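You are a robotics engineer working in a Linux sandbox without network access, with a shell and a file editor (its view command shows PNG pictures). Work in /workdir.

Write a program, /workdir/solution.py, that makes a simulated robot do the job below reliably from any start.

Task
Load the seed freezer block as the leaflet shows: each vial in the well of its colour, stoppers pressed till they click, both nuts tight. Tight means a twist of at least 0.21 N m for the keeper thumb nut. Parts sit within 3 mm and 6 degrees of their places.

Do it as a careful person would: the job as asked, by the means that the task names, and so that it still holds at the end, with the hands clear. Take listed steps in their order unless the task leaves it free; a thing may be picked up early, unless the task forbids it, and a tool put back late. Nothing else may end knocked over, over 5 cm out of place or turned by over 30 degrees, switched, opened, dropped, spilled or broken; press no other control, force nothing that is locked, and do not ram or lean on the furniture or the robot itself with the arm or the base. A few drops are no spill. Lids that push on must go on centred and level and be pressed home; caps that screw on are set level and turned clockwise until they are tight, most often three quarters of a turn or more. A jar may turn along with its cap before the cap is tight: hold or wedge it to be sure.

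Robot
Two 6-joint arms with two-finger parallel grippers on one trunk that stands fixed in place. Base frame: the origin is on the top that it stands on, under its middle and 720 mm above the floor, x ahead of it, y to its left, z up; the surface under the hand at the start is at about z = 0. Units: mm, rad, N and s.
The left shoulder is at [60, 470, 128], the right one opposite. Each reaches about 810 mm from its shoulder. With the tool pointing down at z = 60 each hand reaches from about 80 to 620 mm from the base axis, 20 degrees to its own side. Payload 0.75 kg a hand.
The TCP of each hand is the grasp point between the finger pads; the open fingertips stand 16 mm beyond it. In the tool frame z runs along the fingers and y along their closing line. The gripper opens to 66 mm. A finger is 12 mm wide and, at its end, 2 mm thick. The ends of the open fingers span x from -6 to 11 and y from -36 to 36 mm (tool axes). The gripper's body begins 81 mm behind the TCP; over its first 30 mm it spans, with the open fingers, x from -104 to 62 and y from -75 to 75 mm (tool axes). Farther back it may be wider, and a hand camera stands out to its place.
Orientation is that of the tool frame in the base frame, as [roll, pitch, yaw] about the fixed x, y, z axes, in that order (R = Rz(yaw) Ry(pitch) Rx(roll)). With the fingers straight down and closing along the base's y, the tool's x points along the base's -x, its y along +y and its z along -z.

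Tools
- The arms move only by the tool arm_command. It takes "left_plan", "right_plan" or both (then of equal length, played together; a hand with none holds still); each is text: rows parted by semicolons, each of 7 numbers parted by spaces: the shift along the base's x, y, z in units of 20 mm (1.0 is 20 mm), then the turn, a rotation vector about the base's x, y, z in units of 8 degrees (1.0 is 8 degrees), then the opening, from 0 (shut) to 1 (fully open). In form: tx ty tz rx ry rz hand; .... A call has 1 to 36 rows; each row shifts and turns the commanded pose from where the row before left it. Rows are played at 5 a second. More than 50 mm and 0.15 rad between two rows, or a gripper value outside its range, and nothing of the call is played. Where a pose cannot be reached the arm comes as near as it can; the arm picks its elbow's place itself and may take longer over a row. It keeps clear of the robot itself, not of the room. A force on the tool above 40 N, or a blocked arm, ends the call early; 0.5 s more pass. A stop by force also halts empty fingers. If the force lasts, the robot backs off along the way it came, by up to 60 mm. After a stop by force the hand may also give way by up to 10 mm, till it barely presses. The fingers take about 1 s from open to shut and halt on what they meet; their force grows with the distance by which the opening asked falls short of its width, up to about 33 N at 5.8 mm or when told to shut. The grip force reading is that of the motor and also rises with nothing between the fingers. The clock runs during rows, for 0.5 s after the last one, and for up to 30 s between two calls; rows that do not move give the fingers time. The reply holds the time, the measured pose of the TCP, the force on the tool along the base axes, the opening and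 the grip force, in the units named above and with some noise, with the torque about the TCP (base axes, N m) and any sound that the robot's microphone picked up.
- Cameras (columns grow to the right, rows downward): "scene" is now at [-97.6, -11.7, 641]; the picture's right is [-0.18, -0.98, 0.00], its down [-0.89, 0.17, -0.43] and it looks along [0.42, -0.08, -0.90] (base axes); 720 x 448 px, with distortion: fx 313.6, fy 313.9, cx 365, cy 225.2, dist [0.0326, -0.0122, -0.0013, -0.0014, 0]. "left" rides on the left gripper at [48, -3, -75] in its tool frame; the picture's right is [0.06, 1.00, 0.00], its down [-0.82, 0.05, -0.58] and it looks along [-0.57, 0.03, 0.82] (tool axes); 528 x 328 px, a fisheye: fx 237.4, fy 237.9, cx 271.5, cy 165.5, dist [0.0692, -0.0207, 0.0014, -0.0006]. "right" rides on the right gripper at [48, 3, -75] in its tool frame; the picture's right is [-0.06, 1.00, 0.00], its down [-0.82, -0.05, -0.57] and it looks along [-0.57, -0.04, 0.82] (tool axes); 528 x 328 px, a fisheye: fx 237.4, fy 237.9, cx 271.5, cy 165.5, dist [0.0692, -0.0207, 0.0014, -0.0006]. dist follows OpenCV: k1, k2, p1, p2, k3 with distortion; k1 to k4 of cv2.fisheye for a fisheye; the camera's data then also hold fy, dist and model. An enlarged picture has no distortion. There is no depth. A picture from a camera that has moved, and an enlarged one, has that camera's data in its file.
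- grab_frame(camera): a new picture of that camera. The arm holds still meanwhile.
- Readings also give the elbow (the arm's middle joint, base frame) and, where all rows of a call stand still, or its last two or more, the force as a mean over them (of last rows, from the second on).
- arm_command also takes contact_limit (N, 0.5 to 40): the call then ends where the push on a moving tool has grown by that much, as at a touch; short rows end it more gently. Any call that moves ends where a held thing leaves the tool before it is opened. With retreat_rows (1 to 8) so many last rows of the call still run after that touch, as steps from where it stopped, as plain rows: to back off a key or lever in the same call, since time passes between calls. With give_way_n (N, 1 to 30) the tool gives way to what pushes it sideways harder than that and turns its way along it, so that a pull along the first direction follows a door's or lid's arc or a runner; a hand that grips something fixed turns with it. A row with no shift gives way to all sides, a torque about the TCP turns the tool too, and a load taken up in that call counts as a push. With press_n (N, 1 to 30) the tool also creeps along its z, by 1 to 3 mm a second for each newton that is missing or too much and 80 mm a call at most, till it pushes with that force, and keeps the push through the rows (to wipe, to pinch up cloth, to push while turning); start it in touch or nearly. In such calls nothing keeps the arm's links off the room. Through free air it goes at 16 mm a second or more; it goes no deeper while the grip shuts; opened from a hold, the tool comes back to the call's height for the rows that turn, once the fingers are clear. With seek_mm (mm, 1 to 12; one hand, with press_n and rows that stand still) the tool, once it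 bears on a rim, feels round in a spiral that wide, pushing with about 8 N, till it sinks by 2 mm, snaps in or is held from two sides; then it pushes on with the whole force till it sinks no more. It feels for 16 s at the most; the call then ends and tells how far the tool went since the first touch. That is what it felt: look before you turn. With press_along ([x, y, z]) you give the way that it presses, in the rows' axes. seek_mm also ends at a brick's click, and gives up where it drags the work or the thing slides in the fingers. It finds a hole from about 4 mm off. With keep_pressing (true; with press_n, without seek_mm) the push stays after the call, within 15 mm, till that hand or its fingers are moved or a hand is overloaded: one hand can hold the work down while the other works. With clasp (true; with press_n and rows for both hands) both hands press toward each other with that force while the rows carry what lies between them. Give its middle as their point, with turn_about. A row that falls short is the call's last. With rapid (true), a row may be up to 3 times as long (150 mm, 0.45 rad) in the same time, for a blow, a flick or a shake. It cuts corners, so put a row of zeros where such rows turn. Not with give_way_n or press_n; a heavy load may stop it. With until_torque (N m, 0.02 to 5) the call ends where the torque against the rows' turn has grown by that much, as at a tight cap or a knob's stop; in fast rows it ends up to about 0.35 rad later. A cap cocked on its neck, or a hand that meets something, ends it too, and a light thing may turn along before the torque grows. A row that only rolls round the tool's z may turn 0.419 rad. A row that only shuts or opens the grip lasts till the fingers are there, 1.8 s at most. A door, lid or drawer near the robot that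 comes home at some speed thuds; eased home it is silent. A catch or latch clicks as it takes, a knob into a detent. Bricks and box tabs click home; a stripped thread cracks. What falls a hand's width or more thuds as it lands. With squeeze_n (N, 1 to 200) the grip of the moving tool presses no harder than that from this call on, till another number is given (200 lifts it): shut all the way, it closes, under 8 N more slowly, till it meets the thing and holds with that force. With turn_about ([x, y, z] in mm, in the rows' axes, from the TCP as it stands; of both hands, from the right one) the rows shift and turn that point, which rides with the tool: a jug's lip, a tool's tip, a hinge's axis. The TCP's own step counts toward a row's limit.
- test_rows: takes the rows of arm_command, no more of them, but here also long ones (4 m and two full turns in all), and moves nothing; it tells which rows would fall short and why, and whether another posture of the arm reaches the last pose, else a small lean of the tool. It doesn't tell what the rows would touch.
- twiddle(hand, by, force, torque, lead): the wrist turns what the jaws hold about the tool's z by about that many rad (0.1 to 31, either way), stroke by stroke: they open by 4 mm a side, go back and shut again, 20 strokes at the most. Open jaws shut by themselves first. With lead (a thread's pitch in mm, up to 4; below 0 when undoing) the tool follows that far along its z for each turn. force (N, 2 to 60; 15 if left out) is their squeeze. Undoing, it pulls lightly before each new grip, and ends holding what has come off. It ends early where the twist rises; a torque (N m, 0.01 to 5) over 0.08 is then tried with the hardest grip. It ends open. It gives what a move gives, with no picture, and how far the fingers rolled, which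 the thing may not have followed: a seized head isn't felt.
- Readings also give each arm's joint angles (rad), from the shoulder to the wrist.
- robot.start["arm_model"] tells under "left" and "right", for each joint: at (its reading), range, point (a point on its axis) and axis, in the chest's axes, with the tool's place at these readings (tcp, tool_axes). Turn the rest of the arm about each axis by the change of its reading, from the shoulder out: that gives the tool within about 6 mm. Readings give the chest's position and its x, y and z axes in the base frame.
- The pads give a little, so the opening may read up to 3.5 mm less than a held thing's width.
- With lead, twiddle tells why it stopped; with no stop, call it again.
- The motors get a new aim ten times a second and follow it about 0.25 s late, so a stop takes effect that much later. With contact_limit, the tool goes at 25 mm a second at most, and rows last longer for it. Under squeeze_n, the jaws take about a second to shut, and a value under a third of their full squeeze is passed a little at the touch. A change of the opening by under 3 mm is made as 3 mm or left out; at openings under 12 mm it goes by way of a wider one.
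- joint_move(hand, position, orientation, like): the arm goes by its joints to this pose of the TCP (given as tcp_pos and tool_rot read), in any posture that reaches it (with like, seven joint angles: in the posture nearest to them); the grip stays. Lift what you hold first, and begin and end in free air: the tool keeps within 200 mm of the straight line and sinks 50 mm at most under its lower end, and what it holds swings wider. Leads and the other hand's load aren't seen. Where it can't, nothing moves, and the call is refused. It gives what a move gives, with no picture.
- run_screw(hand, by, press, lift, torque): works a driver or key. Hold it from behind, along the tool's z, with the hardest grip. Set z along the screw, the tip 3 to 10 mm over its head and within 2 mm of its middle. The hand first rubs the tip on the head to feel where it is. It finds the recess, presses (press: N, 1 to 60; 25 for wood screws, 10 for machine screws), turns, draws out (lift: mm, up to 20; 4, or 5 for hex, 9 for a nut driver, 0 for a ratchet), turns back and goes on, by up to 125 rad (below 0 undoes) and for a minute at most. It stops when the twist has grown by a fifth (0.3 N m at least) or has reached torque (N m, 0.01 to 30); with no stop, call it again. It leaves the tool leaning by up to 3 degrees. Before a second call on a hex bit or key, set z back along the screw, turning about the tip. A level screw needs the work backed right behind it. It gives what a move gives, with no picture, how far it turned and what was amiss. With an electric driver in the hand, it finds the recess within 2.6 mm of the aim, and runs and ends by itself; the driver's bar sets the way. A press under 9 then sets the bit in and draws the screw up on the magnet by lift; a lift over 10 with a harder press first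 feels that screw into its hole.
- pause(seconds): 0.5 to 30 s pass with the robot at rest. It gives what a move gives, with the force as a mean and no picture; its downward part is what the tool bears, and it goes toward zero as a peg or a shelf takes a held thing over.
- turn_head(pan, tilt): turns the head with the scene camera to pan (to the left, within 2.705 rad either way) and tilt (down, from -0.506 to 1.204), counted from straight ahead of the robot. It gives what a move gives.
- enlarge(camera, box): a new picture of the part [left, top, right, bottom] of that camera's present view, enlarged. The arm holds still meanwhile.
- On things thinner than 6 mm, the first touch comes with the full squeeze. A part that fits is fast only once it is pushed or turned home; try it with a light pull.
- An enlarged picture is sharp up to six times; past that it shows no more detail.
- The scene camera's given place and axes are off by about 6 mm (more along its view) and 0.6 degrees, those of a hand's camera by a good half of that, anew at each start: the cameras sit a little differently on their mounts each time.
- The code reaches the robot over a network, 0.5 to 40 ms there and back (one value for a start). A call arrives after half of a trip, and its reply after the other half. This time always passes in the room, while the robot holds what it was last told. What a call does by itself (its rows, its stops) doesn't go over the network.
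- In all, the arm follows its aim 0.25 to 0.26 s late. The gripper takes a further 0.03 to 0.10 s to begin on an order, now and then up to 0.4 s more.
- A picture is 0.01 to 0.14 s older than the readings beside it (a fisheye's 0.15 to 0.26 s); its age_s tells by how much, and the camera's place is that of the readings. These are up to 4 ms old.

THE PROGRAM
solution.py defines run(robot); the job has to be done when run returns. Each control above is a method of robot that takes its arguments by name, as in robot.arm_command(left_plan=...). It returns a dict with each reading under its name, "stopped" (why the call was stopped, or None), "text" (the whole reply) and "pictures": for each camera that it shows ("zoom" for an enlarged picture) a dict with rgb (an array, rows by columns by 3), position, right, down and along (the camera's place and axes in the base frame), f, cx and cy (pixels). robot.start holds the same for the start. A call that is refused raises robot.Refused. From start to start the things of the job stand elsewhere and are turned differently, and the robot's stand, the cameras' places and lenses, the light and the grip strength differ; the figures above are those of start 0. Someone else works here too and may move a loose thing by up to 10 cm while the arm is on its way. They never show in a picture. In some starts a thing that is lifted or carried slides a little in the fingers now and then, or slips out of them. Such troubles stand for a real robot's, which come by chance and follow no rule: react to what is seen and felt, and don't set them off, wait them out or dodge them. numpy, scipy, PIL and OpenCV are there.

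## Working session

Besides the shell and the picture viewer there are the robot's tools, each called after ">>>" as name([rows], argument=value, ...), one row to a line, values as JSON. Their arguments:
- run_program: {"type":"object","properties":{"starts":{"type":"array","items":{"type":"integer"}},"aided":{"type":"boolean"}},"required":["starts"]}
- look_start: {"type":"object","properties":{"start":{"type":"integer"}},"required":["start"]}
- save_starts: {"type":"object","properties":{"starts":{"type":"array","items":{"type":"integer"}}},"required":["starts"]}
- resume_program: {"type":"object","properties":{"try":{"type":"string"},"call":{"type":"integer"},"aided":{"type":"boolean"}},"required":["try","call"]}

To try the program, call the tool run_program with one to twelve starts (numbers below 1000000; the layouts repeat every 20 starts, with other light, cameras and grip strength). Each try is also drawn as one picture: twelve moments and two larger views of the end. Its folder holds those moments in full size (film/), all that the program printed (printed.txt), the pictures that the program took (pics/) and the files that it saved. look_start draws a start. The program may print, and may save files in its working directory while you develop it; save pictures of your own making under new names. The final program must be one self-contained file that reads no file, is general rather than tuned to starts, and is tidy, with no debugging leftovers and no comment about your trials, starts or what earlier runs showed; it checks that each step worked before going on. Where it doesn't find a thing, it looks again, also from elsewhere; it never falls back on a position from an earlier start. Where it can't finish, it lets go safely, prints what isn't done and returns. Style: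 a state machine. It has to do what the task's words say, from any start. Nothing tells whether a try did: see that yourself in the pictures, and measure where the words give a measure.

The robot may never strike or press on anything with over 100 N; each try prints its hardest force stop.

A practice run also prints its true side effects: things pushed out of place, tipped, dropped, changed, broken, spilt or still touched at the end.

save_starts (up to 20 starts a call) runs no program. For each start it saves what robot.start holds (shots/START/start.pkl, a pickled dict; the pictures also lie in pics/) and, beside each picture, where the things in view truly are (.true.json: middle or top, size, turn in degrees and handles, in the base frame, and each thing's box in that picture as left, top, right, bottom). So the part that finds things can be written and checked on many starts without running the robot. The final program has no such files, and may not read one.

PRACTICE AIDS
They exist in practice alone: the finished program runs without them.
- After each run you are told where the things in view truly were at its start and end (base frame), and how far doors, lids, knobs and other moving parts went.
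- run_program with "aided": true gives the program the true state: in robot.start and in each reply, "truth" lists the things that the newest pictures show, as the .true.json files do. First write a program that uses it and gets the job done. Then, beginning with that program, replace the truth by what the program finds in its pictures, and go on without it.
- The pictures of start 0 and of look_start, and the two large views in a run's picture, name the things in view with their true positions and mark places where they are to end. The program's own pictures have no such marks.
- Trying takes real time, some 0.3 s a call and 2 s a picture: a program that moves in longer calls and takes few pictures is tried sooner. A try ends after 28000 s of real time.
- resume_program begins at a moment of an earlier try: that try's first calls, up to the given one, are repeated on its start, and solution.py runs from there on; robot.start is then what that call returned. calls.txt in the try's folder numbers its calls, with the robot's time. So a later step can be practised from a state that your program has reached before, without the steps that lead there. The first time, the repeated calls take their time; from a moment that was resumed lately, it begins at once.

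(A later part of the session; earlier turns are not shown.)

```bash
cd /workdir && cat src/40_arm.py src/45_calib.py src/50_world.py
```

```text
# ---------------------------------------------------------------- the arms

FULL_OPENING = 66.0
# Cuts through a finger, in the tool's axes: z, least x, greatest x, thickness.
FINGER_SECTIONS = np.array([(16.0, -4.0, 9.0, 2.5), (-42.0, -18.0, 22.0, 27.0), (-70.0, -18.0, 22.0, 27.0)])

# The joints are springs with dry friction, which grows with the weight that they bear.
STIFFNESS = np.array([150.0, 140.0, 215.0, 40.0, 90.0, 18.0])    # N m / rad
FRICTION = np.array([0.38, 1.2, 1.3, 0.085, 0.33, 0.04])          # N m
FRICTION_SHARE = np.array([0.0, 0.15, 0.0, 0.0, 0.0, 0.0])
UNDERRATED = np.array([0.0, 0.08, 0.0, 0.0, 0.0, 0.0])           # of the weight, what shows in the readings
SAG = np.array([0.0, 0.0028, 0.0016, 0.0, 0.0, 0.0])             # rad / N m of weight


def finger_hulls(width):
    """The corners of the two fingers, in the tool's axes."""
    return [np.array([(x, side * (width / 2 + y), z) for z, back, front, thick in FINGER_SECTIONS
                      for x in (back, front) for y in (0, thick)]) for side in (-1, 1)]


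class Arm:
    """Moves one arm by its true tool pose, which is the reading corrected by the calibration."""

    # Calibration: joint offsets (6), give of the joints under their load (6), camera mount (6).
    USUAL = np.r_[np.zeros(9), 0.004, 0.0055, np.zeros(7)]
    SPREAD = np.array([0.012, 0.012, 0.015, 0.035, 0.035, 0.035,
                       1e-5, 0.001, 0.002, 0.004, 0.004, 1e-5,
                       2.5, 2.5, 2.5, 0.006, 0.006, 0.006])

    def __init__(self, robot, side):
        self.robot, self.side, self.reply = robot, side, robot.start
        self.kin = Kinematics(robot.start["arm_model"][side], robot.start["chest position"])
        self.lens = robot.start["pictures"][side]
        self.mount = inverse(self.reading()) @ camera_pose(self.lens)
        self.errors = self.USUAL.copy()
        self.opening = min(self.read("grip_width"), FULL_OPENING)
        self.sounds = ""
        self.feel_aim()

    # readings

    def read(self, name):
        return self.reply[f"{self.side}_{name}"]

    def reading(self):
        return pose(self.read("tcp_pos"), Rotation.from_euler("xyz", self.read("tool_rot")).as_matrix())

    def motors(self):
        return self.kin.joints(self.reading())

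    def motor_torques(self):
        """What the motors give beyond holding the arm's weight."""
        q = self.motors()
        wrist = self.kin.links(q)[1]
        return (UNDERRATED * self.kin.weight_torques(q) - self.kin.axes(q)[0] @ self.read("torque")
                - self.kin.torques(q, wrist, np.array(self.read("wrist_force"))))

    # calibration

    def joint_errors(self, q, errors):
        return errors[:6] + errors[6:12] * self.kin.weight_torques(q)

    def true_tool(self, motors):
        return self.kin.tool(motors + self.joint_errors(motors, self.errors))

    def true_camera(self, motors, errors):
        return self.kin.tool(motors + self.joint_errors(motors, errors)) @ self.mount @ small_pose(errors[12:])

    def camera_mount(self):
        return self.mount @ small_pose(self.errors[12:])

    def tool(self):
        return self.true_tool(self.motors())

    def motors_for(self, tool):
        q = self.kin.joints(tool)
        return q - self.joint_errors(q - self.joint_errors(q, self.errors), self.errors)

    # pictures

    def look(self, points, solids=()):
        """An enlarged picture of some points, which the solids may hide."""
        tool = self.tool()
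        camera = tool @ self.camera_mount()
        picture = self.robot.enlarge(camera=self.side, box=box_around(self.lens, carry(inverse(camera), points)))
        return HandView(picture["pictures"]["zoom"], camera, tool, self.read("grip_width"), solids)

    # motion

    def call(self, control, **arguments):
        self.reply = getattr(self.robot, control)(**arguments)
        self.sounds += str(self.reply.get("heard") or "")
        return self.reply["stopped"]

    def friction(self, q):
        return FRICTION + FRICTION_SHARE * np.abs(self.kin.weight_torques(q))

    def command(self, q, torques):
        """The commanded joint angles with which the motors give these torques at these angles."""
        return q + torques / STIFFNESS - SAG * self.kin.weight_torques(q)

    def drag(self):
        """The part of the springs' torques that friction can bear; the motors' readings tell it roughly."""
        q, felt = self.motors(), self.motor_torques()
        springs = np.clip((self.aim - self.command(q, 0)) * STIFFNESS, felt - FRICTION, felt + FRICTION)
        return np.clip(springs, -self.friction(q), self.friction(q))

    def feel_aim(self):
        """Tells the command from the motors' torques, after the robot has set it by itself."""
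        self.aim = self.command(self.motors(), self.motor_torques())

    def play(self, commands, **options):
        """Plays commanded joint angles, one set a row. Returns why it was stopped, if it was."""
        rows, last = [], self.kin.tool(self.aim)
        for tool in self.kin.tool(np.array(commands)):
            step = np.r_[tool[:3, 3] - last[:3, 3], turn_vector(tool[:3, :3] @ last[:3, :3].T)]
            parts = int(max(np.linalg.norm(step[:3]) / 49, np.linalg.norm(step[3:]) / 0.145)) + 1
            row = np.r_[step[:3] / parts / 20, np.degrees(step[3:]) / parts / 8, self.opening / FULL_OPENING]
            rows += [" ".join(f"{v:.5f}" for v in row)] * parts
            last = tool
        for first in range(0, len(rows), 36):
            stopped = self.call("arm_command", **{f"{self.side}_plan": "; ".join(rows[first:first + 36])}, **options)
            if stopped:
                self.feel_aim()
                return stopped
        self.aim = np.array(commands[-1])
        return None

    def follow(self, tools, push=None, **options):
        """Goes through poses, leading each joint by as much as its friction holds it back.

        Without push the way is free. With it, the tool may bear on something, with these
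        forces (one for all poses, or one for each).
        """
        tools, q, drag, commands = np.array(tools), self.motors(), self.drag(), []
        forces = np.broadcast_to(0.0 if push is None else push, (len(tools), 3))
        for goal, tool, force in zip(self.motors_for(tools), tools, forces):
            drag = np.clip(drag + 8 * STIFFNESS * (goal - q), -self.friction(goal), self.friction(goal))
            commands.append(self.command(goal, drag + self.kin.torques(goal, tool[:3, 3], force)))
            q = goal
        stopped = self.play(commands + commands[-1:], **options)
        if push is None and not stopped:
            self.aim = self.command(self.motors(), self.drag())
        return stopped

    def go(self, tools, **options):
        """Follows poses to their end."""
        stopped = self.follow(tools, **options)
        if stopped:
            raise Trouble(f"the {self.side} arm was stopped by a force")
        if np.linalg.norm((self.tool() - tools[-1])[:3, 3]) > 25:
            raise Trouble(f"the {self.side} arm has fallen short")

    def move(self, goal, step=8.0, **options):
        self.go(line(self.tool(), goal, step), **options)

    def settle(self, goal, sideways=0.5, upright=1.5, point=(0, 0, 0), tries=5):
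        """Brings a point of the tool to where it is at the goal."""
        for _ in range(tries):
            miss = carry(self.tool(), point) - carry(goal, point)
            if np.linalg.norm(miss[:2]) < sideways and abs(miss[2]) < upright:
                break
            self.move(goal)

    def press(self, tool, force):
        """Bears down with a force, from a pose in touch. The joints' friction is taken to resist it."""
        q = self.motors_for(tool)
        torques = self.kin.torques(q, tool[:3, 3], -force * UP)
        return self.play([self.command(q, torques + self.friction(q) * np.tanh(torques / self.friction(q) / 2))] * 3)

    def wait(self, rows=1, **options):
        """Keeps the command, while the fingers go to their opening."""
        plan = "; ".join([f"0 0 0 0 0 0 {self.opening / FULL_OPENING:.4f}"] * rows)
        return self.call("arm_command", **{f"{self.side}_plan": plan}, **options)

    def open_to(self, width, rows=1, **options):
        self.opening = float(np.clip(width, 0, FULL_OPENING))
        return self.wait(rows, **options)


class Calibration:
    """Fits the arms' errors, the scene camera's pose and the block's pose to all views of the rings."""

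    SCENE_SPREAD = np.array([5.0, 5.0, 7.0, 0.009, 0.009, 0.009])
    SLOP = np.diag(np.array([0.35, 0.35, 0.35, 0.002, 0.002, 0.002]) ** 2)

    def __init__(self, arms):
        self.arms = list(arms)
        self.scene_error = np.zeros(6)
        self.block_places = []      # x, y and yaw; one more whenever the block turns out to have moved
        self.sightings = {source: [] for source in (*self.arms, "scene")}

    @property
    def block(self):
        return flat_pose(*self.block_places[-1])

    def new_block_place(self, where):
        self.block_places.append(np.array([where[0, 3], where[1, 3], yaw_of(where)]))

    def add(self, source, told, view, fit):
        """A sighting of the block. Told are an arm's motor angles, or the scene camera's given pose."""
        spread = np.linalg.inv(fit.information + 1e-4 * np.eye(6)) + self.SLOP
        self.sightings[source].append((told, inverse(view.camera) @ fit.pose, len(self.block_places) - 1,
                                       np.linalg.inv(np.linalg.cholesky(spread))))

    def misses(self, source, errors, places):
        if not self.sightings[source]:
            return np.zeros((0, 6))
        told, seen, place, whiten = (np.array(column) for column in zip(*self.sightings[source]))
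        cameras = told @ small_pose(errors) if source == "scene" else source.true_camera(told, errors)
        x, y, yaw = places[place].T
        blocks = pose(np.column_stack([x, y, 0 * x]), about(2, yaw))
        return (whiten @ pose_vector(inverse(blocks) @ cameras @ seen)[..., None])[..., 0]

    def solve(self):
        sources = [*self.arms, "scene"]
        values = np.concatenate([*(arm.errors for arm in self.arms), self.scene_error, *self.block_places])
        usual = np.concatenate([*(arm.USUAL for arm in self.arms), np.zeros(6), *self.block_places])
        spread = np.concatenate([*(arm.SPREAD for arm in self.arms), self.SCENE_SPREAD,
                                 np.tile([200.0, 200.0, 2.0], len(self.block_places))])

        def all_misses(v):
            *errors, places = np.split(v, [18, 36, 42])
            return np.vstack([self.misses(s, e, places.reshape(-1, 3)) for s, e in zip(sources, errors)])

        for _ in range(3):
            misses = all_misses(values)
            weights = np.repeat(1 / np.sqrt(1 + (misses ** 2).sum(1) / 30), 6)
            slopes = np.column_stack([(all_misses(values + 1e-3 * step) - misses).ravel() / 1e-3 * weights
                                      for step in np.diag(spread)])
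            values = values - spread * np.linalg.solve(
                slopes.T @ slopes + np.eye(len(values)), slopes.T @ (misses.ravel() * weights) + (values - usual) / spread)
        self.arms[0].errors, self.arms[1].errors, self.scene_error, places = np.split(values, [18, 36, 42])
        self.block_places = list(places.reshape(-1, 3))


# ---------------------------------------------------------------- what stands on the table

class Solid:
    """A box with rounded upright corners; all corner, it is a cylinder. A clear one is taken to hide nothing."""

    def __init__(self, where, half, low, high, corner=0.0, clear=False):
        self.pose = where @ pose((0, 0, (low + high) / 2))
        self.core = np.array([half[0] - corner, half[1] - corner, (high - low) / 2])
        self.corner, self.clear = corner, clear
        extent = np.abs(self.pose[:3, :3]) @ (self.core + [corner, corner, 0])
        self.bounds = self.pose[:3, 3] - extent, self.pose[:3, 3] + extent

    def distance(self, points):
        x, y, z = np.moveaxis(np.abs((points - self.pose[:3, 3]) @ self.pose[:3, :3]) - self.core, -1, 0)
        flat = np.hypot(np.maximum(x, 0), np.maximum(y, 0)) + np.minimum(np.maximum(x, y), 0) - self.corner
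        return np.hypot(np.maximum(flat, 0), np.maximum(z, 0)) + np.minimum(np.maximum(flat, z), 0)

    def hull(self):
        rim = circle_points(self.corner, 0, 12 if self.corner else 1)
        return carry(self.pose, (box_hull(self.core, -self.core[2], self.core[2])[:, None] + rim).reshape(-1, 3))


def cylinder(where, radius, low, high, clear=False):
    return Solid(where, (radius, radius), low, high, radius, clear)


def solids_of(kind, where):
    """The simple bodies that a thing is made of."""
    if kind == "block":
        studs = [cylinder(where @ flat_pose(*stud), *part) for stud in STUDS
                 for part in ((6.0, BLOCK_TOP, STUD_SHOULDER), (3.0, STUD_SHOULDER, STUD_TOP))]
        return [Solid(where, BLOCK_HALF, 0, BLOCK_TOP), *studs]
    if kind == "plate":
        return [Solid(where, PLATE_HALF, 0, PLATE_THICKNESS),
                Solid(where, HANDLE_HALF, PLATE_THICKNESS, HEIGHTS["plate"])]
    if kind == "rack":
        return [Solid(where, RACK_HALF, 0, RACK_TOP)]
    if kind == "leaflet":
        sheet = where @ pose(rotation=about(1, LEAFLET_LEAN))
        return [Solid(sheet, (2, LEAFLET_HALF[0]), 0, 2 * LEAFLET_HALF[1]),
                Solid(where @ pose((150, 0, 0)), (150, LEAFLET_HALF[0]), 0, 5)]
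    return [cylinder(where, *part) for part in SHAPES[kind]]


def robot_solids(arms):
    """The foot and the leaning pole of the scene camera, and the bases of the arms."""
    origin, pole = pose(), pose((0, 0, 150), about(1, -0.18))
    bases = [cylinder(flat_pose(*arm.kin.shoulder[:2]), *part) for arm in arms
             for part in ((107, 0, 14), (72, 0, 90), (55, 0, 160))]
    return [cylinder(origin, 55, 0, 65), Solid(origin, (38, 38), 0, 95, 6), cylinder(origin, 34, 0, 160),
            cylinder(pole, 22, 0, 420, clear=True), *bases]


def hulls_of(solids):
    return [solid.hull() for solid in solids if not solid.clear]


def distance_to(solids, points, most=20.0):
    """How far points are from the nearest solid, up to some distance."""
    flat = np.reshape(points, (-1, 3))
    x, y, z = flat.T.copy()
    distances = np.full(len(flat), most, float)
    for solid in solids:
        low, high = solid.bounds[0] - most, solid.bounds[1] + most
        near = np.flatnonzero((z < high[2]) & (x > low[0]) & (x < high[0]) & (y > low[1]) & (y < high[1]))
        distances[near] = np.minimum(distances[near], solid.distance(flat[near]))
    return distances.reshape(np.shape(points)[:-1])


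@dataclass(eq=False)
class Part:
    kind: str
    pose: np.ndarray
    colour: str = None      # of a vial's label

    @property
    def name(self):
        return f"{self.colour} {self.kind}" if self.colour else self.kind

    @property
    def middle(self):
        return carry(self.pose, HEIGHTS[self.kind] / 2 * UP)

    def solids(self):
        return solids_of(self.kind, self.pose)


class World:
    """Where everything was seen last."""

    def __init__(self, arms):
        self.robot_solids = robot_solids(arms)
        self.table = None       # a map of its top
        self.places = {}        # the poses of the block, the rack and the leaflet
        self.loose = []
        self.seated = []        # their poses are in the block's axes
        self.bad_poses = []     # of a tool, from which the present step has failed

    @property
    def block(self):
        return self.places["block"]

    def drag_block(self, stud, where):
        """Takes the block to have slid so that a stud is at a pose, while its far end has lagged behind."""
        x, y, _ = (where[:3, 3] - carry(self.block, (-stud[0], 0, 0))) * np.sign(stud[0])
        self.places["block"] = flat_pose(*where[:2, 3], np.arctan2(y, x)) @ flat_pose(-stud[0], 0)

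    def load_solids(self):
        return [solid for part in self.seated for solid in solids_of(part.kind, self.block @ part.pose)]

    def solids(self, without=()):
        """All obstacles but for some places, given by name, and some loose parts."""
        return (self.robot_solids + self.load_solids()
                + [solid for kind, where in self.places.items() if kind not in without for solid in solids_of(kind, where)]
                + [solid for part in self.loose if part not in without for solid in part.solids()])

    def nearest(self, name, place):
        """The loose parts of a name, the nearest first."""
        return sorted((part for part in self.loose if part.name == name), key=lambda part: np.linalg.norm(part.middle - place))

    def update(self, scan):
        """Takes in what a picture shows. A known part stays unless its place is plainly empty."""
        known = [part for part in self.loose if not scan.bare(part)]
        self.loose = list(known)
        for new in scan.parts():
            old = next((part for part in known if apart(part.pose, new.pose) < 20), None)
            stock = sum(step.name == new.name for step in STEPS)
            if old and old.name == new.name:
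                old.pose = new.pose
            elif old in self.loose and {old.kind, new.kind} == set(CAPS):
                self.loose[self.loose.index(old)] = new
            elif not old and sum(part.name == new.name for part in known + self.seated) < stock:
                self.loose.append(new)
```

```bash
cd /workdir && cat src/55_scan.py src/60_plan.py
```

```text
# ---------------------------------------------------------------- finding things

SHADES = {name: code for code, name in enumerate(["other", "hidden", "table", "wood", "grey", "white", *TINTS])}
GRID_STEP = 3.0
GRID = np.stack(np.meshgrid(np.arange(-90, 780, GRID_STEP), np.arange(-660, 660, GRID_STEP), [0.0], indexing="ij"),
                -1)[:, :, 0]


def shade_table():
    """The shade of each colour, for chromas from -2 to 2 in steps of 0.02."""
    tones = np.stack(np.meshgrid(*[np.linspace(-2, 2, 201)] * 2, indexing="ij"), -1) - GREY
    table = np.zeros(tones.shape[:2], np.uint8)
    for name, tint in {"table": chroma(TABLE_COLOUR), "wood": WOOD, **TINTS}.items():
        size, way = np.linalg.norm(tint - GREY), unit(tint - GREY)
        along, across = tones @ way, np.abs(tones @ [-way[1], way[0]])
        table[(along > 0.55 * size) & (along < 1.55 * size) & (across < 0.07 + 0.15 * along)] = SHADES[name]
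    table[np.linalg.norm(tones - [0.03, -0.02], axis=-1) < 0.15] = SHADES["grey"]
    return table


SHADE_TABLE = shade_table()


def shades_of(view):
    """Sorts a picture's pixels by colour, with the table as the measure of the light."""
    few = view.rgb[::5, ::5]
    red, blue = np.moveaxis(chroma(few), -1, 0)
    teal = (red > -0.5) & (red < -0.12) & (np.abs(blue + 0.1) < 0.18) & (view.covered[::5, ::5] == 0)
    gains = TABLE_COLOUR / np.median(few[teal], 0) if teal.mean() > 0.02 else 1.0
    rgb = view.rgb * np.float32(gains)
    red, blue = np.moveaxis(np.clip(np.round(chroma(rgb) / 0.02) + 100, 0, 200).astype(np.uint8), -1, 0)
    shades = SHADE_TABLE[red, blue]
    shades[rgb.max(-1) < 0.3 * TABLE_COLOUR[1]] = SHADES["grey"]
    shades[(shades == SHADES["grey"]) & (rgb[..., 1] > 1.2 * TABLE_COLOUR[1])] = SHADES["white"]
    shades[view.covered > 0] = SHADES["hidden"]
    return shades


def border_probes(values, half, gap):
    """Probes that ask for a map's values just inside a rectangle's border and for none just outside."""
    spots = np.array([(x, y) for x in (-1, -0.5, 0, 0.5, 1) for y in (-1, 1)] + [(-1, 0), (1, 0)])
    outward, rest = np.trunc(spots), 1 - values
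    return ([(values, spot * half - gap * way) for spot, way in zip(spots, outward)]
            + [(rest, spot * half + gap * way) for spot, way in zip(spots, outward)])


def kind_of_cap(view, part):
    """Tells a nut from a stopper by the dark hole in its top."""
    hole, face = (view.colours(carry(part.pose, circle_points(radius, HEIGHTS[part.kind], 8))).mean(-1)
                  for radius in (1.2, 7))
    return "nut" if np.median(hole) < 0.62 * np.median(face) else "stopper"


class Scan:
    """Searches a wide picture for things: by their colours first, then by their outlines."""

    def __init__(self, view, world, centre=(0, 0), reach=2000):
        self.view, self.world = view, world
        middle = (np.asarray(centre[:2]) - GRID[0, 0, :2]) / GRID_STEP
        self.window = tuple(slice(max(0, int(m - reach / GRID_STEP)), int(m + reach / GRID_STEP) + 1) for m in middle)
        self.grid = GRID[self.window]
        self.shades = shades_of(view)
        self.toward = unit((view.eye - self.grid) * [1, 1, 0])

    def shade_at(self, points):
        return self.view.look_up(self.shades, points, SHADES["hidden"])

    def layer(self, name, z):
        """A map of where a shade is seen, if it lies at some height."""
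        return (self.shade_at(self.grid + z * UP) == SHADES[name]).astype(np.float32)

    def girdle(self, radius, angles, heights):
        """For each place on the grid, the shades on a cylinder there; the angle 0 faces the camera."""
        return np.array([self.shade_at(self.grid + radius * self.toward @ about(2, angle) + z * UP)
                         for angle in angles for z in heights])

    def peaks(self, score, least, most):
        """The places of the highest peaks of a map."""
        score = ndimage.uniform_filter(score.astype(np.float32), 3)
        places = []
        while len(places) < most and score.max() > least:
            places.append(self.grid[np.unravel_index(score.argmax(), score.shape)])
            score[np.linalg.norm(self.grid - places[-1], axis=-1) < 18] = 0
        return places

    def best_placing(self, probes, yaws):
        """The flat pose at which probes, each a map and a point of the body, have their highest mean."""
        best, pad, (rows, columns) = (-np.inf, None), 80, self.grid.shape[:2]
        maps = {id(values): np.pad(values.astype(np.float32), pad) for values, _ in probes}
        for yaw in yaws:
            total = 0
            for values, point in probes:
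                row, column = pad + np.round(about(2, yaw)[:2, :2] @ point / GRID_STEP).astype(int)
                total = total + maps[id(values)][row:row + rows, column:column + columns]
            if total.max() > best[0] * len(probes):
                place = self.grid[np.unravel_index(total.argmax(), total.shape)]
                best = total.max() / len(probes), flat_pose(*place[:2], yaw)
        return best

    def hide(self, solids):
        mask = self.view.outline(hulls_of(solids), 2)
        self.view.covered |= mask
        self.shades[mask > 0] = SHADES["hidden"]

    def hide_block(self):
        self.hide(self.world.robot_solids + self.world.load_solids() + solids_of("block", self.world.block))

    def bare(self, part):
        """Whether the table shows where a part should be."""
        points = part.middle + circle_points(5, 0.25 * HEIGHTS[part.kind], 8)
        return np.mean(self.shade_at(points) == SHADES["table"]) > 0.8

    def fit(self, name, where, reach, turning=0.001):
        return locate(self.view, OUTLINES[name], where, reach, [8, 8, 0.5, 0.002, 0.002, turning])

    def fit_long(self, name, where, degrees):
        """Fits a thing that may also be turned by so many degrees."""
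        yaws = np.radians(np.arange(-degrees, degrees + 1, 3))
        return max((self.fit(name, where @ flat_pose(0, 0, yaw), 12, 0.1) for yaw in yaws), key=lambda fit: fit.count)

    # the things that stay

    def table(self):
        """A map of the table's top, short of its edges."""
        patches, count = ndimage.label(ndimage.binary_opening(self.layer("table", 0), iterations=2))
        sizes = np.bincount(patches.ravel())[patches]
        cells = np.argwhere((patches > 0) & (sizes > 400))[:, ::-1].astype(np.int32)
        if not len(cells):
            return None
        top = cv2.fillConvexPoly(np.zeros(patches.shape, np.uint8), cv2.convexHull(cells), 1)
        return ndimage.binary_erosion(top, iterations=5)

    def block(self):
        level = self.shade_at(self.grid + BLOCK_TOP * UP)
        radii = GRID_STEP * np.hypot(*np.mgrid[-7:8, -7:8])
        ring = ((radii > 12.5) & (radii < 20.5)).astype(np.float32)
        probes = [(cv2.filter2D((level == SHADES[name]).astype(np.float32), -1, ring / ring.sum()), WELLS[name])
                  for name in TINTS]
        score, where = self.best_placing(probes, np.radians(np.arange(0, 360, 3)))
        return where if score > 0.15 else None

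    def rack(self):
        score, where = self.best_placing(border_probes(ndimage.uniform_filter(self.layer("wood", RACK_TOP), 3), RACK_HALF, 5),
                                    np.radians(np.arange(0, 180, 2)))
        return self.fit_long("rack", where, 6).pose if score > 0.7 else None

    def leaflet(self):
        self.hide_block()
        paper = ndimage.uniform_filter(self.layer("white", 0) + self.layer("grey", 0), 3)
        table, half = 1 - paper, LEAFLET_HALF[0]
        foot = np.linspace(-0.95, 0.95, 12) * half
        probes = ([(paper, (7, y)) for y in foot] + [(table, (-7, y)) for y in foot]
                  + [(values, (x, side * (half + out))) for x in (15, 30) for side in (-1, 1)
                     for values, out in ((paper, -9), (table, 15))])
        score, where = self.best_placing(probes, np.radians(np.arange(-40, 41, 1.5)))
        return self.fit_long("leaflet", where, 6).pose if score > 0.72 else None

    # the loose parts

    def floor(self, place):
        """The height at which a part stands at a place."""
        rack = self.world.places.get("rack")
        return RACK_FLOOR * bool(rack is not None and solids_of("rack", rack)[0].distance(place + 5 * UP) < 0)

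    def vials(self, free):
        labels = self.girdle(12, np.linspace(-0.9, 0.9, 5), (26, 34, 42, 50))
        beside = self.girdle(24, (-1.9, -1.4, 1.4, 1.9), (30, 46))
        for colour in TINTS:
            score = (labels == SHADES[colour]).mean(0) - (beside == SHADES[colour]).mean(0)
            for place in self.peaks(score * free, 0.35, 5):
                fit = self.fit(f"{colour} vial", pose(place + self.floor(place) * UP), 8)
                if fit.share > 0.5:
                    yield Part("vial", fit.pose, colour)
                    break

    def cartridges(self, free):
        side = np.isin(self.girdle(12, (-0.7, 0, 0.7), (6, 16, 62)), [SHADES["white"], SHADES["grey"]]).mean(0)
        top = (self.girdle(7, np.arange(6) * np.pi / 3, [HEIGHTS["cartridge"]]) == SHADES["white"]).mean(0)
        beside = (self.girdle(24, (-1.6, 1.6), (30, 50, 68)) == SHADES["white"]).mean(0)
        fits = [self.fit("cartridge", pose(place + self.floor(place) * UP), 8)
                for place in self.peaks((side * top - 0.3 * beside) * free, 0.45, 10)]
        best = max(fits, key=lambda fit: fit.count, default=None)
        if best and best.share > 0.6:
            yield Part("cartridge", best.pose)

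    def plates(self, free):
        light = self.view.colours(self.grid + 19 * UP).mean(-1)
        dark = (light < 0.8 * ndimage.uniform_filter(light, 21)) * self.layer("grey", 19) * free
        dark = ndimage.uniform_filter(dark, 3)
        rest = (1 - dark) * free
        probes = ([(dark, (x, 0)) for x in np.linspace(-28, 28, 8)]
                  + [(rest, (x, y)) for x in (-20, 0, 20) for y in (-24, 24)] + [(rest, (x, 0)) for x in (-52, 52)])
        score, where = self.best_placing(probes, np.radians(np.arange(0, 180, 6)))
        if score > 0.8:
            fit = self.fit_long("plate", where, 18)
            if fit.share > 0.5:
                yield Part("plate", fit.pose)

    def caps(self, free):
        """Stoppers and nuts."""
        angles = np.arange(8) * np.pi / 4
        top = self.girdle(8, angles, [17])
        score = (top == SHADES["grey"]).sum(0) / np.maximum((top != SHADES["hidden"]).sum(0), 5)
        score -= 0.6 * (self.girdle(24, angles, [12]) == SHADES["grey"]).mean(0)
        for place in self.peaks(score * free, 0.55, 20):
            fit = self.fit("nut", pose(place), 6)
            kind = kind_of_cap(self.view, Part("nut", fit.pose))
            if kind == "stopper":
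                fit = self.fit(kind, pose(place), 6)
            if fit.share > 0.6 and fit.count > 40:
                yield Part(kind, fit.pose)

    def parts(self):
        """All loose parts in sight. Each hides what lies behind it from the searches that follow."""
        fixed = self.world.solids(without=["rack", *self.world.loose])
        free = self.world.table[self.window] & (distance_to(fixed, self.grid + 3 * UP) > 8)
        self.hide_block()
        found = []
        for search in (self.vials, self.plates, self.cartridges, self.caps):
            for part in search(free):
                if all(apart(part.pose, other.pose) > 20 for other in found):
                    found.append(part)
                    self.hide(part.solids())
                    free = free & (distance_to(part.solids(), self.grid + 3 * UP) > 8)
        return found


# ---------------------------------------------------------------- planning

@dataclass(frozen=True)
class Grip:
    height: float       # of the part's point that comes between the pads
    depth: float        # of that point beyond the TCP
    width: float        # what the fingers read when they hold the part

    @property
    def opening(self):
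        return self.width + 13


GRIPS = {"vial": Grip(46, 6, 22.6), "cartridge": Grip(54, 6, 22.6), "stopper": Grip(14, 8.5, 23.8),
         "nut": Grip(11, 10.5, 26.2), "plate": Grip(17, 9, 13.0)}
CARRY_HEIGHT = 125.0    # of a part's underside
TILTS = (0.0, 0.15, -0.15, 0.3, -0.3, 0.42, -0.42, 0.52, -0.52, 0.62, -0.62, 0.72)
CLOCKWISE = -np.arange(48) * np.pi / 24
LEAST_ELBOW = 0.55
LEAST_REACH = 145.0
TOO_COSTLY = 60.0


def grip_pose(kind, tilt):
    """The pose of the tool in the axes of a part that it grips."""
    grip, rotation = GRIPS[kind], tool_rotation(0.0, tilt)
    return pose(grip.height * UP - rotation @ [2.5, 0, grip.depth], rotation)


def clear_of(kind):
    """How far above its grip on a part the hand is clear of that."""
    return HEIGHTS[kind] - GRIPS[kind].height + 26


def lattice(*ticks):
    return np.stack(np.meshgrid(*ticks), -1).reshape(-1, len(ticks))


BODY_POINTS = np.vstack([lattice(np.linspace(-104, 62, 10), np.linspace(-75, 75, 9), [-81.0]),
                         lattice(np.linspace(-104, 62, 7), np.linspace(-75, 75, 6), [-120.0]),
                         lattice(np.linspace(30, 70, 4), np.linspace(-22, 22, 4), [-60.0])])
BODY_SOLIDS = [Solid(pose((-21, 0, 0)), (83, 75), -200, -81), Solid(pose((50, 0, 0)), (20, 22), -81, -60)]


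def finger_points(width):
    z, back, front, thick = FINGER_SECTIONS[::-1].T
    return np.vstack([lattice(np.linspace(np.interp(at, z, back), np.interp(at, z, front), 4),
                              np.outer((-1, 1), width / 2 + np.array([0, np.interp(at, z, thick)])).ravel(), [at])
                      for at in (16, 9, 2, -6, -14, -22, -31, -42, -56)])


def part_points(kind):
    """Points on the outside of a part."""
    if kind == "plate":
        return lattice(np.linspace(-1, 1, 22) * PLATE_HALF[0], np.linspace(-1, 1, 7) * PLATE_HALF[1], [0.0])
    return np.vstack([circle_points(radius, z, 8) for radius, *ends in SHAPES[kind] for z in ends])


def clearance(arm, tools, width, solids, load=np.zeros((0, 3))):
    """The room that is left around the hand, its load and the forearm, beyond what they may be off."""
    points = np.vstack([BODY_POINTS, finger_points(width), load])
    placed = carry(tools, points)
    room = distance_to(solids, placed, 40) - 1.5 - 0.04 * np.linalg.norm(points, axis=1)
    tips = [carry(solid.pose, solid.core * UP) for solid in solids if 0 < solid.corner < 7]     # too thin for the points
    off_tips = distance_to(BODY_SOLIDS, carry(inverse(tools), np.reshape(tips, (-1, 3))), 46) - 6
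    over_table = placed[..., :len(BODY_POINTS), 2] - 7
    elbow, wrist, as_read = arm.kin.links(arm.motors_for(tools))
    barred = cylinder(flat_pose(*arm.kin.shoulder[:2]), 117, 24, 92)      # the robot keeps its fingers out of this
    off_base = 2 * distance_to([barred], carry(as_read, finger_points(FULL_OPENING)))
    forearm = wrist[..., None, :] + np.linspace(0, 0.8, 6)[:, None] * (elbow - wrist)[..., None, :]
    return np.concatenate([room, off_tips, over_table, off_base, distance_to(solids, forearm, 80) - 45], -1).min(-1)


def wrist_of(arm, tools):
    """The wrist's place as seen from the shoulder."""
    return tools[..., :3, 3] - arm.kin.hand * tools[..., :3, 2] - arm.kin.shoulder


def raised(arm, tools, rise):
    """Poses straight above others; but drawn in where the arm is too short for that, and out where its base is near."""
    tools = shifted(tools, np.multiply.outer(rise, UP))
    wrist, kin = wrist_of(arm, tools), arm.kin
    longest = kin.upper ** 2 + kin.fore ** 2 + 2 * kin.upper * kin.fore * np.cos(LEAST_ELBOW)
    excess = np.hypot(wrist[..., 0], wrist[..., 1]) - np.sqrt(np.maximum(longest - wrist[..., 2] ** 2, 0))
    lack = np.minimum(LEAST_REACH - np.linalg.norm(tools[..., :2, 3] - kin.shoulder[:2], axis=-1), rise)
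    return shifted(tools, unit(wrist * [1, 1, 0]) * (np.maximum(lack, 0) - np.maximum(excess, 0))[..., None])


def strain(arm, tools):
    """The cost of the postures for some poses; a stretched arm is hard to aim."""
    q = arm.kin.joints(tools)
    cost = (np.maximum(1.0 - q[..., 2], 0) / 0.22) ** 2 + (q[..., 3] / 0.7) ** 2 + 0.03 * q[..., 5] ** 2
    return np.where((arm.kin.slack(q) > 0.08) & (q[..., 2] > LEAST_ELBOW), cost, np.inf)


def ways_in(arm, part, where, grip, world):
    """The poses of a tool with some grip on a part at a pose, turned step by step about its axis, and their costs."""
    tools = where @ pose(rotation=about(2, CLOCKWISE[::24] if part.kind == "plate" else CLOCKWISE)) @ grip
    costs = strain(arm, tools)
    fit = np.isfinite(costs)
    if fit.any():
        rises = (CARRY_HEIGHT - where[2, 3]) * np.array([0, 0.1, 0.25, 0.5, 1])
        way = raised(arm, tools[fit][:, None], rises)
        reached = arm.kin.slack(arm.kin.joints(way)).min(1) > 0.03
        room = clearance(arm, way, GRIPS[part.kind].opening, world.solids(without=[part])).min(1)
        costs[fit] += np.where(reached, 4 * np.exp(-room / 2.5), np.inf)
    for bad in world.bad_poses:
        costs += 6 * np.exp(-((pose_vector(inverse(bad) @ tools) / [25, 25, 25, 0.3, 0.3, 0.6]) ** 2).sum(1))
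    return tools, costs


def ways_to_take(arm, part, grip, world):
    return ways_in(arm, part, part.pose, grip, world)


def ways_to_put(arm, part, where, grip, world):
    """As ways_in. A nut over the block must have room for its first turn as well."""
    tools, costs = ways_in(arm, part, where, grip, world)
    if part.kind == "nut" and where[2, 3] > BLOCK_TOP:
        costs = costs + 0.2 * np.max([np.roll(costs, -k) for k in range(8)], 0)
    return tools, costs


@dataclass
class Plan:
    """How one hand moves a part: to its seat, or to a spot on the table within the other hand's reach."""
    cost: float
    hand: "Hand"
    part: Part
    grip: np.ndarray
    spot: np.ndarray = None


def plan_move(hands, part, target, world):
    """The cheapest way for one hand to take a part and, if a pose is given, to put it there."""
    best = Plan(np.inf, None, part, None)
    for tilt in TILTS:
        grip = grip_pose(part.kind, tilt)
        for hand in hands:
            cost = (tilt / (0.35 if tilt > 0 else 0.27)) ** 2
            if cost < best.cost:
                cost += ways_to_take(hand, part, grip, world)[1].min()
            if cost < best.cost and target is not None:
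                cost += ways_to_put(hand, part, target, grip, world)[1].min()
            if cost < best.cost:
                best = Plan(cost, hand, part, grip)
    return best


def free_spots(part, world, ranking):
    """Flat poses with room for a part, in the order of a ranking of places, and well apart."""
    places = GRID[::8, ::8][ndimage.binary_erosion(world.table, iterations=25)[::8, ::8]]
    solids, given = world.solids(without=[part]), []
    yaws = np.arange(8) * np.pi / 8 if part.kind == "plate" else np.zeros(1)
    for place in places[np.argsort(ranking(places))]:
        if all(np.linalg.norm(place - other) > 40 for other in given):
            spots = pose(place, about(2, yaws))
            roomy = spots[distance_to(solids, carry(spots, part_points(part.kind)), 40).min(1) > 32]
            given += [place] * bool(len(roomy))
            yield from roomy


@contextmanager
def moved(part, where):
    """Supposes a part to be elsewhere for a while."""
    real, part.pose = part.pose, where
    yield
    part.pose = real


def plan_relay(hands, part, seat, world):
    """The plan for moving a part to a spot from which it is easy to bring to its seat, with the cost of both."""
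    def farther_shoulder(places):
        return np.max([np.linalg.norm(places - hand.kin.shoulder, axis=1) for hand in hands], 0)

    best = Plan(np.inf, None, part, None)
    for spot in islice(free_spots(part, world, farther_shoulder), 14 if part.kind == "plate" else 4):
        first = plan_move(hands, part, spot, world)
        if first.cost + 3 < best.cost:
            with moved(part, spot):
                cost = first.cost + 3 + plan_move(hands, part, seat, world).cost
            if cost < best.cost:
                best = Plan(cost, first.hand, part, first.grip, spot)
    return best


def plan_step(hands, part, seat, world):
    """The plan for bringing a part to its seat, or the first half of it if it must be set down on the way."""
    direct = plan_move(hands, part, seat, world)
    return direct if direct.cost < 9 else min(direct, plan_relay(hands, part, seat, world), key=lambda plan: plan.cost)


def plan_clearing(hands, steps, world):
    """The plan for moving a part aside that would be hemmed in by the next step, or None."""
    loaded = copy(world)
    loaded.seated = world.seated + [Part(steps[0].kind, steps[0].home)]
    for part in world.loose:
        later = [step for step in steps[1:] if step.name == part.name]
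        if later and distance_to(solids_of("block", world.block), part.middle, 200) < 130:
            cost = plan_move(hands, part, None, loaded).cost
            if cost > 12 and plan_move(hands, part, None, world).cost < cost - 3:
                plan = plan_relay(hands, part, world.block @ later[-1].seat, world)
                if plan.cost < TOO_COSTLY:
                    return plan
    return None


def plan_stroke(hands, nut, world):
    """The hand and the first pose for the longest clockwise turn of a nut on its stud."""
    best = (-np.inf, None, None)
    for hand in hands:
        for tilt in TILTS:
            tools, costs = ways_to_take(hand, nut, grip_pose("nut", tilt), world)
            lengths = np.cumprod([np.roll(costs < 6, -k) for k in range(len(costs))], 0).sum(0)
            merits = np.where(lengths > 3, np.log(lengths + 1) - abs(tilt) - 0.13 * np.minimum(costs, 6), -np.inf)
            if merits.max() > best[0]:
                best = merits.max(), hand, tools[merits.argmax()]
    if best[1] is None:
        raise Trouble("neither hand has room to turn the nut")
    return best[1:]


def sweep(arm, start, goal):
    """Poses from one pose to another, with the wrist going round the shoulder. What is upright stays so."""
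    (first, last), ends = arm.kin.joints(np.array([start, goal])), wrist_of(arm, np.array([start, goal]))
    spin = last[0] - first[0] - last[5] + first[5]
    rest = turn_vector(about(2, -spin) @ goal[:3, :3] @ start[:3, :3].T)
    radii = np.hypot(ends[:, 0], ends[:, 1])
    length = np.linalg.norm([radii.max() * (last[0] - first[0]), radii[1] - radii[0], ends[1, 2] - ends[0, 2]])
    count = int(max(length / 27, (abs(spin) + np.linalg.norm(rest)) / 0.1)) + 3
    share = 0.5 - 0.5 * np.cos(np.pi * np.arange(count + 1) / count)
    waist, radius, height = (a + share * (b - a) for a, b in ((first[0], last[0]), radii, ends[:, 2]))
    rotations = about(2, share * spin) @ turn(share[:, None] * rest) @ start[:3, :3]
    wrists = arm.kin.shoulder + np.column_stack([radius * np.cos(waist), radius * np.sin(waist), height])
    return pose(wrists + arm.kin.hand * rotations[..., 2], rotations)


def route(arm, goal, width, solids, load):
    """A sweep to the goal, drawn in and lifted as far as needed to keep clear of things; None if none does."""
    plain = sweep(arm, arm.tool(), goal)
    bump = np.minimum(1.5 * np.sin(np.linspace(0, np.pi, len(plain))), 1)
    inward = -unit(wrist_of(arm, plain) * [1, 1, 0]) * bump[:, None]
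    ends = clearance(arm, plain[[0, -1]], width, solids, load)
    wanted = np.minimum(8, np.where(np.arange(len(plain)) < len(plain) / 2, ends[0], ends[1]) - 1 + 9 * bump)
    best = (-5, None)
    for pull, rise in sorted(lattice([0, 30, 70, 120, 180, 250], [0, 25, 60]), key=sum):
        tools = raised(arm, shifted(plain, pull * inward), rise * bump)
        q = arm.kin.joints(tools)
        if arm.kin.slack(q[2:]).min() > -0.1 and np.abs(np.diff(q, axis=0)).max() < 1:
            spare = (clearance(arm, tools, width, solids, load) - wanted).min()
            if spare >= 0:
                return tools[1:]
            if spare > best[0]:
                best = spare, tools[1:]
    return best[1]


def calibration_poses(arm, world, count, random):
    """Poses above the studs' height from which the hand camera sees the rings, chosen to tell the most."""
    block, n = world.block, 3000
    centre = block[:3, 3] + BLOCK_TOP * UP
    places = centre + np.column_stack([random.uniform(-220, 220, (n, 2)), random.uniform(120, 190, n)])
    heading = np.arctan2(*(places - arm.kin.shoulder)[:, 1::-1].T)
    rotations = (about(2, heading) @ about(0, random.uniform(-0.25, 0.25, n))
                 @ about(1, np.pi - random.uniform(-0.15, 0.45, n)) @ about(2, random.uniform(-2.4, 2.4, n)))
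    tools = pose(places, rotations)
    q = arm.kin.joints(tools)
    rings = carry(block, [(*well, BLOCK_TOP) for well in WELLS.values()])
    local = carry(inverse(tools @ arm.mount), rings)
    pixels = lens_pixels(arm.lens, local) / arm.lens["rgb"].shape[1::-1]
    distance = np.linalg.norm(local.mean(1), axis=1)
    good = ((arm.kin.slack(q) > 0.05) & (q[:, 2] > 0.7) & (np.abs(pixels[..., 0] - 0.5) < 0.3).all(1)
            & (pixels[..., 1] > 0.03).all(1) & (pixels[..., 1] < 0.62).all(1) & (distance < 330))
    good[good] = clearance(arm, tools[good], FULL_OPENING, world.solids()) > 25
    q, tools, distance = q[good], tools[good], distance[good]
    cameras = arm.true_camera(q, arm.USUAL)
    slopes = np.stack([pose_vector(inverse(block) @ arm.true_camera(q, arm.USUAL + 1e-3 * step) @ inverse(cameras) @ block)
                       for step in np.diag(arm.SPREAD)], -1) / 1e-3
    slopes /= np.array([0.4, 0.4, 0.5, 0.005, 0.005, 0.003])[:, None] * (distance / 200)[:, None, None] ** 2
    gains, known, chosen = np.swapaxes(slopes, 1, 2) @ slopes, np.eye(len(arm.SPREAD)), []
    for _ in range(min(count, len(q))):
        chosen.append(np.linalg.slogdet(known + gains)[1].argmax())
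        known = known + gains[chosen[-1]]
    return tools[sorted(chosen, key=lambda i: q[i, 5])]
```

```bash
cd /workdir && cat dev/sub.py dev/trace.py dev/hooks.py dev/summ.py build.sh; ls runs | tail -30
```

```text
def sub(f,a,b,n=1):
    f='/workdir/'+f; s=open(f).read(); assert s.count(a)>=1,(f,a); open(f,'w').write(s.replace(a,b) if n==0 else s.replace(a,b,n))
def between(f,a,b,new):
    f='/workdir/'+f; s=open(f).read(); i=s.index(a); j=s.index(b,i+1) if b else len(s); open(f,'w').write(s[:i]+new+s[j:])
# ---- tracing of the state machine (development only)
STATES="get_ready calibrate search choose sight_studs approach grasp carry set_down insert press press_tips turn_nut regrip tighten release check recover give_up finish".split()
import traceback as _tb
_KEEP=[True]
def _truth(name,near):
    L=[t for t in (_SPY[0].truth or []) if name in t['name']]
    if not L: return None
    t=min(L,key=lambda t:np.linalg.norm(np.array(t['centre'][:2])-near[:2])); return np.array(t['centre']),t['yaw'],t['tilt']
def _small(view):
    ok,b=cv2.imencode('.jpg',np.clip(view.rgb,0,255).astype(np.uint8),[1,93]); return b
def keep(name,view,**k):
    if hasattr(view,'tool'): k.update(tool=view.tool,width=view.width,solids=[dict(s.__dict__) for s in view.solids])
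    _pickle.dump(dict(f=view.f,centre=view.centre,camera=view.camera,jpg=_small(view),covered=cv2.imencode('.png',view.covered)[1],**k),open('v_%04d_%s.pkl'%(_SPY[0].n,name),'wb'))
_LAST={}
def _wrap(cls,name,after):
    f=getattr(cls,name)
    def g(s,*a,**k):
        _LAST.pop('fit',None); pre=_LAST['pre']=dict(held=getattr(s,'held',None))
        try: r=f(s,*a,**k)
        except Trouble: after(s,'TROUBLE',pre,*a,**k); raise
        after(s,r,pre,*a,**k); return r
    setattr(cls,name,g)
_bf=best_fit
def best_fit(view,outline,guesses,*a,**k):
    f=_bf(view,outline,guesses,*a,**k); _LAST['fit']=(view,f,guesses); return f
def _a_find(s,r,pre,part,reach,rises=0):
    v,f,where=_LAST['fit']; t=_truth(part.kind,f.pose[:3,3])
    dbg('  find',part.name,'off',pv(inverse(where)@f.pose)[[0,1,2,5]],'at',f.pose[:3,3],'%.2f'%f.share,f.count,'' if t is None else 'truth %s %s'%(t[0],t[2]),'NONE' if r is None else '')
    keep('find',v,where=where,fit=f.pose,kind=part.name)
def _a_load(s,r,pre):
    if 'fit' not in _LAST: return
    v,f,where=_LAST['fit']; H=inverse(s.tool())@f.pose
    dbg('  load',s.part.kind,'chg',pv(inverse(pre['held'])@H)[:5],'grip pt',carry(H,GRIPS[s.part.kind].height*UP),'lean %.1f'%np.degrees(lean_of(f.pose)),'z %.1f'%f.pose[2,3],'%.2f'%f.share,f.count,'w',s.read('grip_width'))
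    keep('load',v,where=where,fit=f.pose,kind=s.part.name)
def _a_block(s,r,pre,outline,reach,spread):
    v,f,where=_LAST['fit']; dbg('  block',s.side,reach,pv(inverse(s.world.block)@f.pose),'%.2f'%f.share,f.count)
    keep('block',v,where=where,fit=f.pose,kind='rings' if outline is rings_outline else 'block')
def _a_stud(s,r,pre,stud):
    if 'fit' not in _LAST: return
    v,f,where=_LAST['fit']; dbg('  stud',pv(inverse(where)@f.pose)[:3],'%.2f'%f.share,f.count); keep('stud',v,where=where,fit=f.pose,kind='stud')
_wrap(Hand,'find_stud',_a_stud)
def _a_settle(s,r,pre,goal,sideways=0,upright=0,point=(0,0,0),tries=0): dbg('  settled',carry(s.tool(),point)-carry(goal,point),'q',s.motors())
def _a_press(s,r,pre,tool,force): dbg('  press',force,'F',s.read('wrist_force'),'at',(s.load() if s.part else s.tool())[:3,3],s.sounds)
_wrap(Hand,'find',_a_find); _wrap(Hand,'sight_load',_a_load); _wrap(Hand,'sight_block',_a_block); _wrap(Hand,'settle',_a_settle); _wrap(Hand,'press',_a_press)
_fl=Hand.follow
def _follow(s,tools,push=None,**k):
    r=_fl(s,tools,push,**k)
    if push is not None: dbg('  push',np.array(push)[2],len(tools),'miss',s.tool()[:3,3]-tools[-1][:3,3],'load',s.load()[:3,3] if s.part else '','F',s.read('wrist_force'),'tq %.2f q6 %.2f'%(s.motor_torques()[5],s.motors()[5]),s.sounds)
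    return r
Hand.follow=_follow
_up=World.update
def _update(w,scan):
    old=list(w.loose); was={id(p):p.pose for p in old}; _up(w,scan); out=[]
    for p in w.loose:
        if id(p) in was and apart(was[id(p)],p.pose)<4: continue
        t=_truth(p.kind,p.middle)
        out.append('%s%s%s%s'%(p.name,p.middle[:2].round(),' d%.0f'%apart(was[id(p)],p.pose) if id(p) in was else ' NEW','' if t is None else ' e%.0f'%np.linalg.norm(t[0][:2]-p.middle[:2])))
    gone=['%s%s'%(o.name,o.middle[:2].round()) for o in old if o not in w.loose]
    dbg('  scan',len(old),'->',len(w.loose),'; '.join(out) if old else {k:sum(p.kind==k for p in w.loose) for k in HEIGHTS},'GONE' if gone else '',*gone)
    keep('scan',scan.view,marks=[carry(p.pose,part_points(p.kind)) for p in w.loose],world=(w.places,[(p.kind,p.pose,p.colour) for p in old],[(p.kind,p.pose,p.colour) for p in w.seated]),window=scan.window)
World.update=_update
def _state(name):
    f=getattr(Job,name)
    def g(s,*a):
        if not a:
            s.state=name
            if name in('choose','recover','regrip','insert','grasp'): checkpoint(name,s)
            dbg('==',name,s.steps[0].words if s.steps else '','t=%.0f'%_SPY[0].t,'cpu %.0f'%_time.process_time(),'real %.0f'%(_time.time()-_T0))
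            if globals().get('_STOP') and _STOP(s,name): raise SystemExit
        try: r=f(s,*a)
        except Trouble as e: dbg('TROUBLE',e); raise
        if name=='choose' and r in('approach','sight_studs'): p=s.plan; dbg('  plan',p.hand.side,'%.1f'%p.cost,'tilt %.2f'%np.arctan2(p.grip[0,2],-p.grip[2,2]),p.part.middle,'' if p.spot is None else 'SPOT %s'%p.spot[:2,3])
        return r
    setattr(Job,name,g)
import inspect as _inspect, re as _re
for _n in STATES: 
    if hasattr(Job,_n): _state(_n)
_T0=_time.time()
def run(robot):
    robot=Spy(robot)
    try:
        if _STATE:
            job=restore(); st=job.state
            _first=Job.get_ready; Job.get_ready=lambda s:(setattr(Job,'get_ready',_first),st)[1]
            job.run()
        else: Job(robot).run()
    except SystemExit: pass
    except Exception: dbg(_tb.format_exc()); print(_tb.format_exc()[-600:])
    save_log(robot)
# ---- development only
import pickle as _pickle, time as _time, base64 as _b64, zlib as _zlib, io as _io
np.set_printoptions(precision=2, suppress=True, linewidth=170)
_LOG=[]; _SPY=[None]; _STATE=None
def dbg(*a):
    with open('dbg.txt','a') as f: print('[%d]'%(_SPY[0].n if _SPY[0] else 0),*a,file=f)
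class Spy:
    def __init__(s,r): s._r=r; s.start=r.start; s.Refused=r.Refused; s.n=0; s.truth=r.start.get('truth'); s.t=0; _SPY[0]=s
    def __getattr__(s,name):
        fn=getattr(s._r,name)
        def call(**k):
            r=fn(**k); s.n+=1
            if r.get('truth'): s.truth=r['truth']
            s.t=r.get('t',s.t)
            _LOG.append((s.n,name,k,{a:v for a,v in r.items() if a!='pictures'}))
            if r.get('stopped'): dbg('STOPPED',name,r['stopped'])
            return r
        return call
class _P(_pickle.Pickler):
    def persistent_id(s,o):
        if isinstance(o,Spy): return 'robot'
        if isinstance(o,type) and o.__name__ in globals() and globals()[o.__name__] is o and o.__module__==Spy.__module__: return 'class '+o.__name__
    def reducer_override(s,o):
        if type(o).__module__==Spy.__module__ and not isinstance(o,(type,Spy)) and hasattr(o,'__dict__') and not callable(o): return (_new,(type(o).__name__,),o.__dict__)
        return NotImplemented
def _new(name): return object.__new__(globals()[name])
class _P(_pickle.Pickler):
    def persistent_id(s,o):
        if isinstance(o,Spy): return 'robot'
        if o is _new: return 'new'
        if isinstance(o,np.ndarray) and o.ndim==3 and o.size>100000: return ('img',o.shape)
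    def reducer_override(s,o):
        if type(o).__name__ in globals() and globals()[type(o).__name__] is type(o) and type(o).__module__==Spy.__module__: return (_new,(type(o).__name__,),o.__dict__)
        return NotImplemented
class _U(_pickle.Unpickler):
    def persistent_load(s,i): return _SPY[0] if i=='robot' else _new if i=='new' else np.zeros(i[1],np.uint8)
def checkpoint(name,obj):
    with open('ck_%s_%d.pkl'%(name,_SPY[0].n),'wb') as f: _P(f).dump((_SPY[0].n,obj))
def restore():
    n,obj=_U(_io.BytesIO(_zlib.decompress(_b64.b64decode(_STATE)))).load(); _SPY[0].n=n; return obj
def save_log(r):
    _pickle.dump(_LOG,open('calls.pkl','wb')); _pickle.dump(r.start,open('start.pkl','wb'))
def pv(T): return pose_vector(T)*[1,1,1,57.3,57.3,57.3]
import sys,re,pickle,numpy as np
for run in sys.argv[1:]:
    T=open(run+'/dbg.txt').read().splitlines(); out=[]
    st=[l for l in T if ' == ' in l]
    print(run.split('/')[-1],st[-1][:80])
    cur=''
    for i,l in enumerate(T):
        if ' == ' in l: cur=l.split(' == ')[1].split(' t=')[0]
        if 'TROUBLE' in l or 'Error' in l or ('STOPPED' in l and 'torque' not in l) or 'GONE' in l or 'SPOT' in l: print('    ',cur,'|',l[:150])
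        m=re.search(r'load \w+ chg \[([^\]]*)\]',l)
        if m:
            c=np.array(m.group(1).split(),float)
            if np.abs(c[:3]).max()>3 or np.abs(c[3:]).max()>4: print('    ',cur,'|',l[:150])
    txt='\n'.join(T)
    segs=re.split(r'\n(?=\[\d+\] == )',txt); ins=[(s.count('settled'),s.split(' == ')[1].split(' t=')[0]) for s in segs if '== insert' in s[:30]]
    print('     pecks',[(n,w[11:]) for n,w in ins if n>1],'presses',[s.count('  press ') for s in segs if '== press' in s[:30]],'strokes',txt.count('== turn_nut'),'twists',[re.findall(r'tq (\S+)',s)[-2:] for s in segs if '== tighten' in s[:30]])
#!/bin/bash
# usage: build.sh [experiment.py [checkpoint.pkl]]
cd /workdir; cat src/*.py > solution.py
if [ -n "$1" ]; then cat dev/hooks.py "$1" >> solution.py; fi
if [ -n "$2" ]; then python3 -c "
import zlib,base64,sys
print('_STATE=%r'%base64.b64encode(zlib.compress(open('$2','rb').read())).decode())" >> solution.py; fi
python3 -m py_compile solution.py
034_start55
035_start40
035_start44
035_start49
036_start44
037_start41
037_start42
037_start43
037_start44
037_start45
037_start49
037_start50
037_start52
037_start53
037_start54
037_start55
037_start56
038_start50
039_start50
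039_start52
039_start58
039_start60
039_start64
039_start66
039_start67
039_start68
039_start70
039_start71
039_start77
039_start79
```

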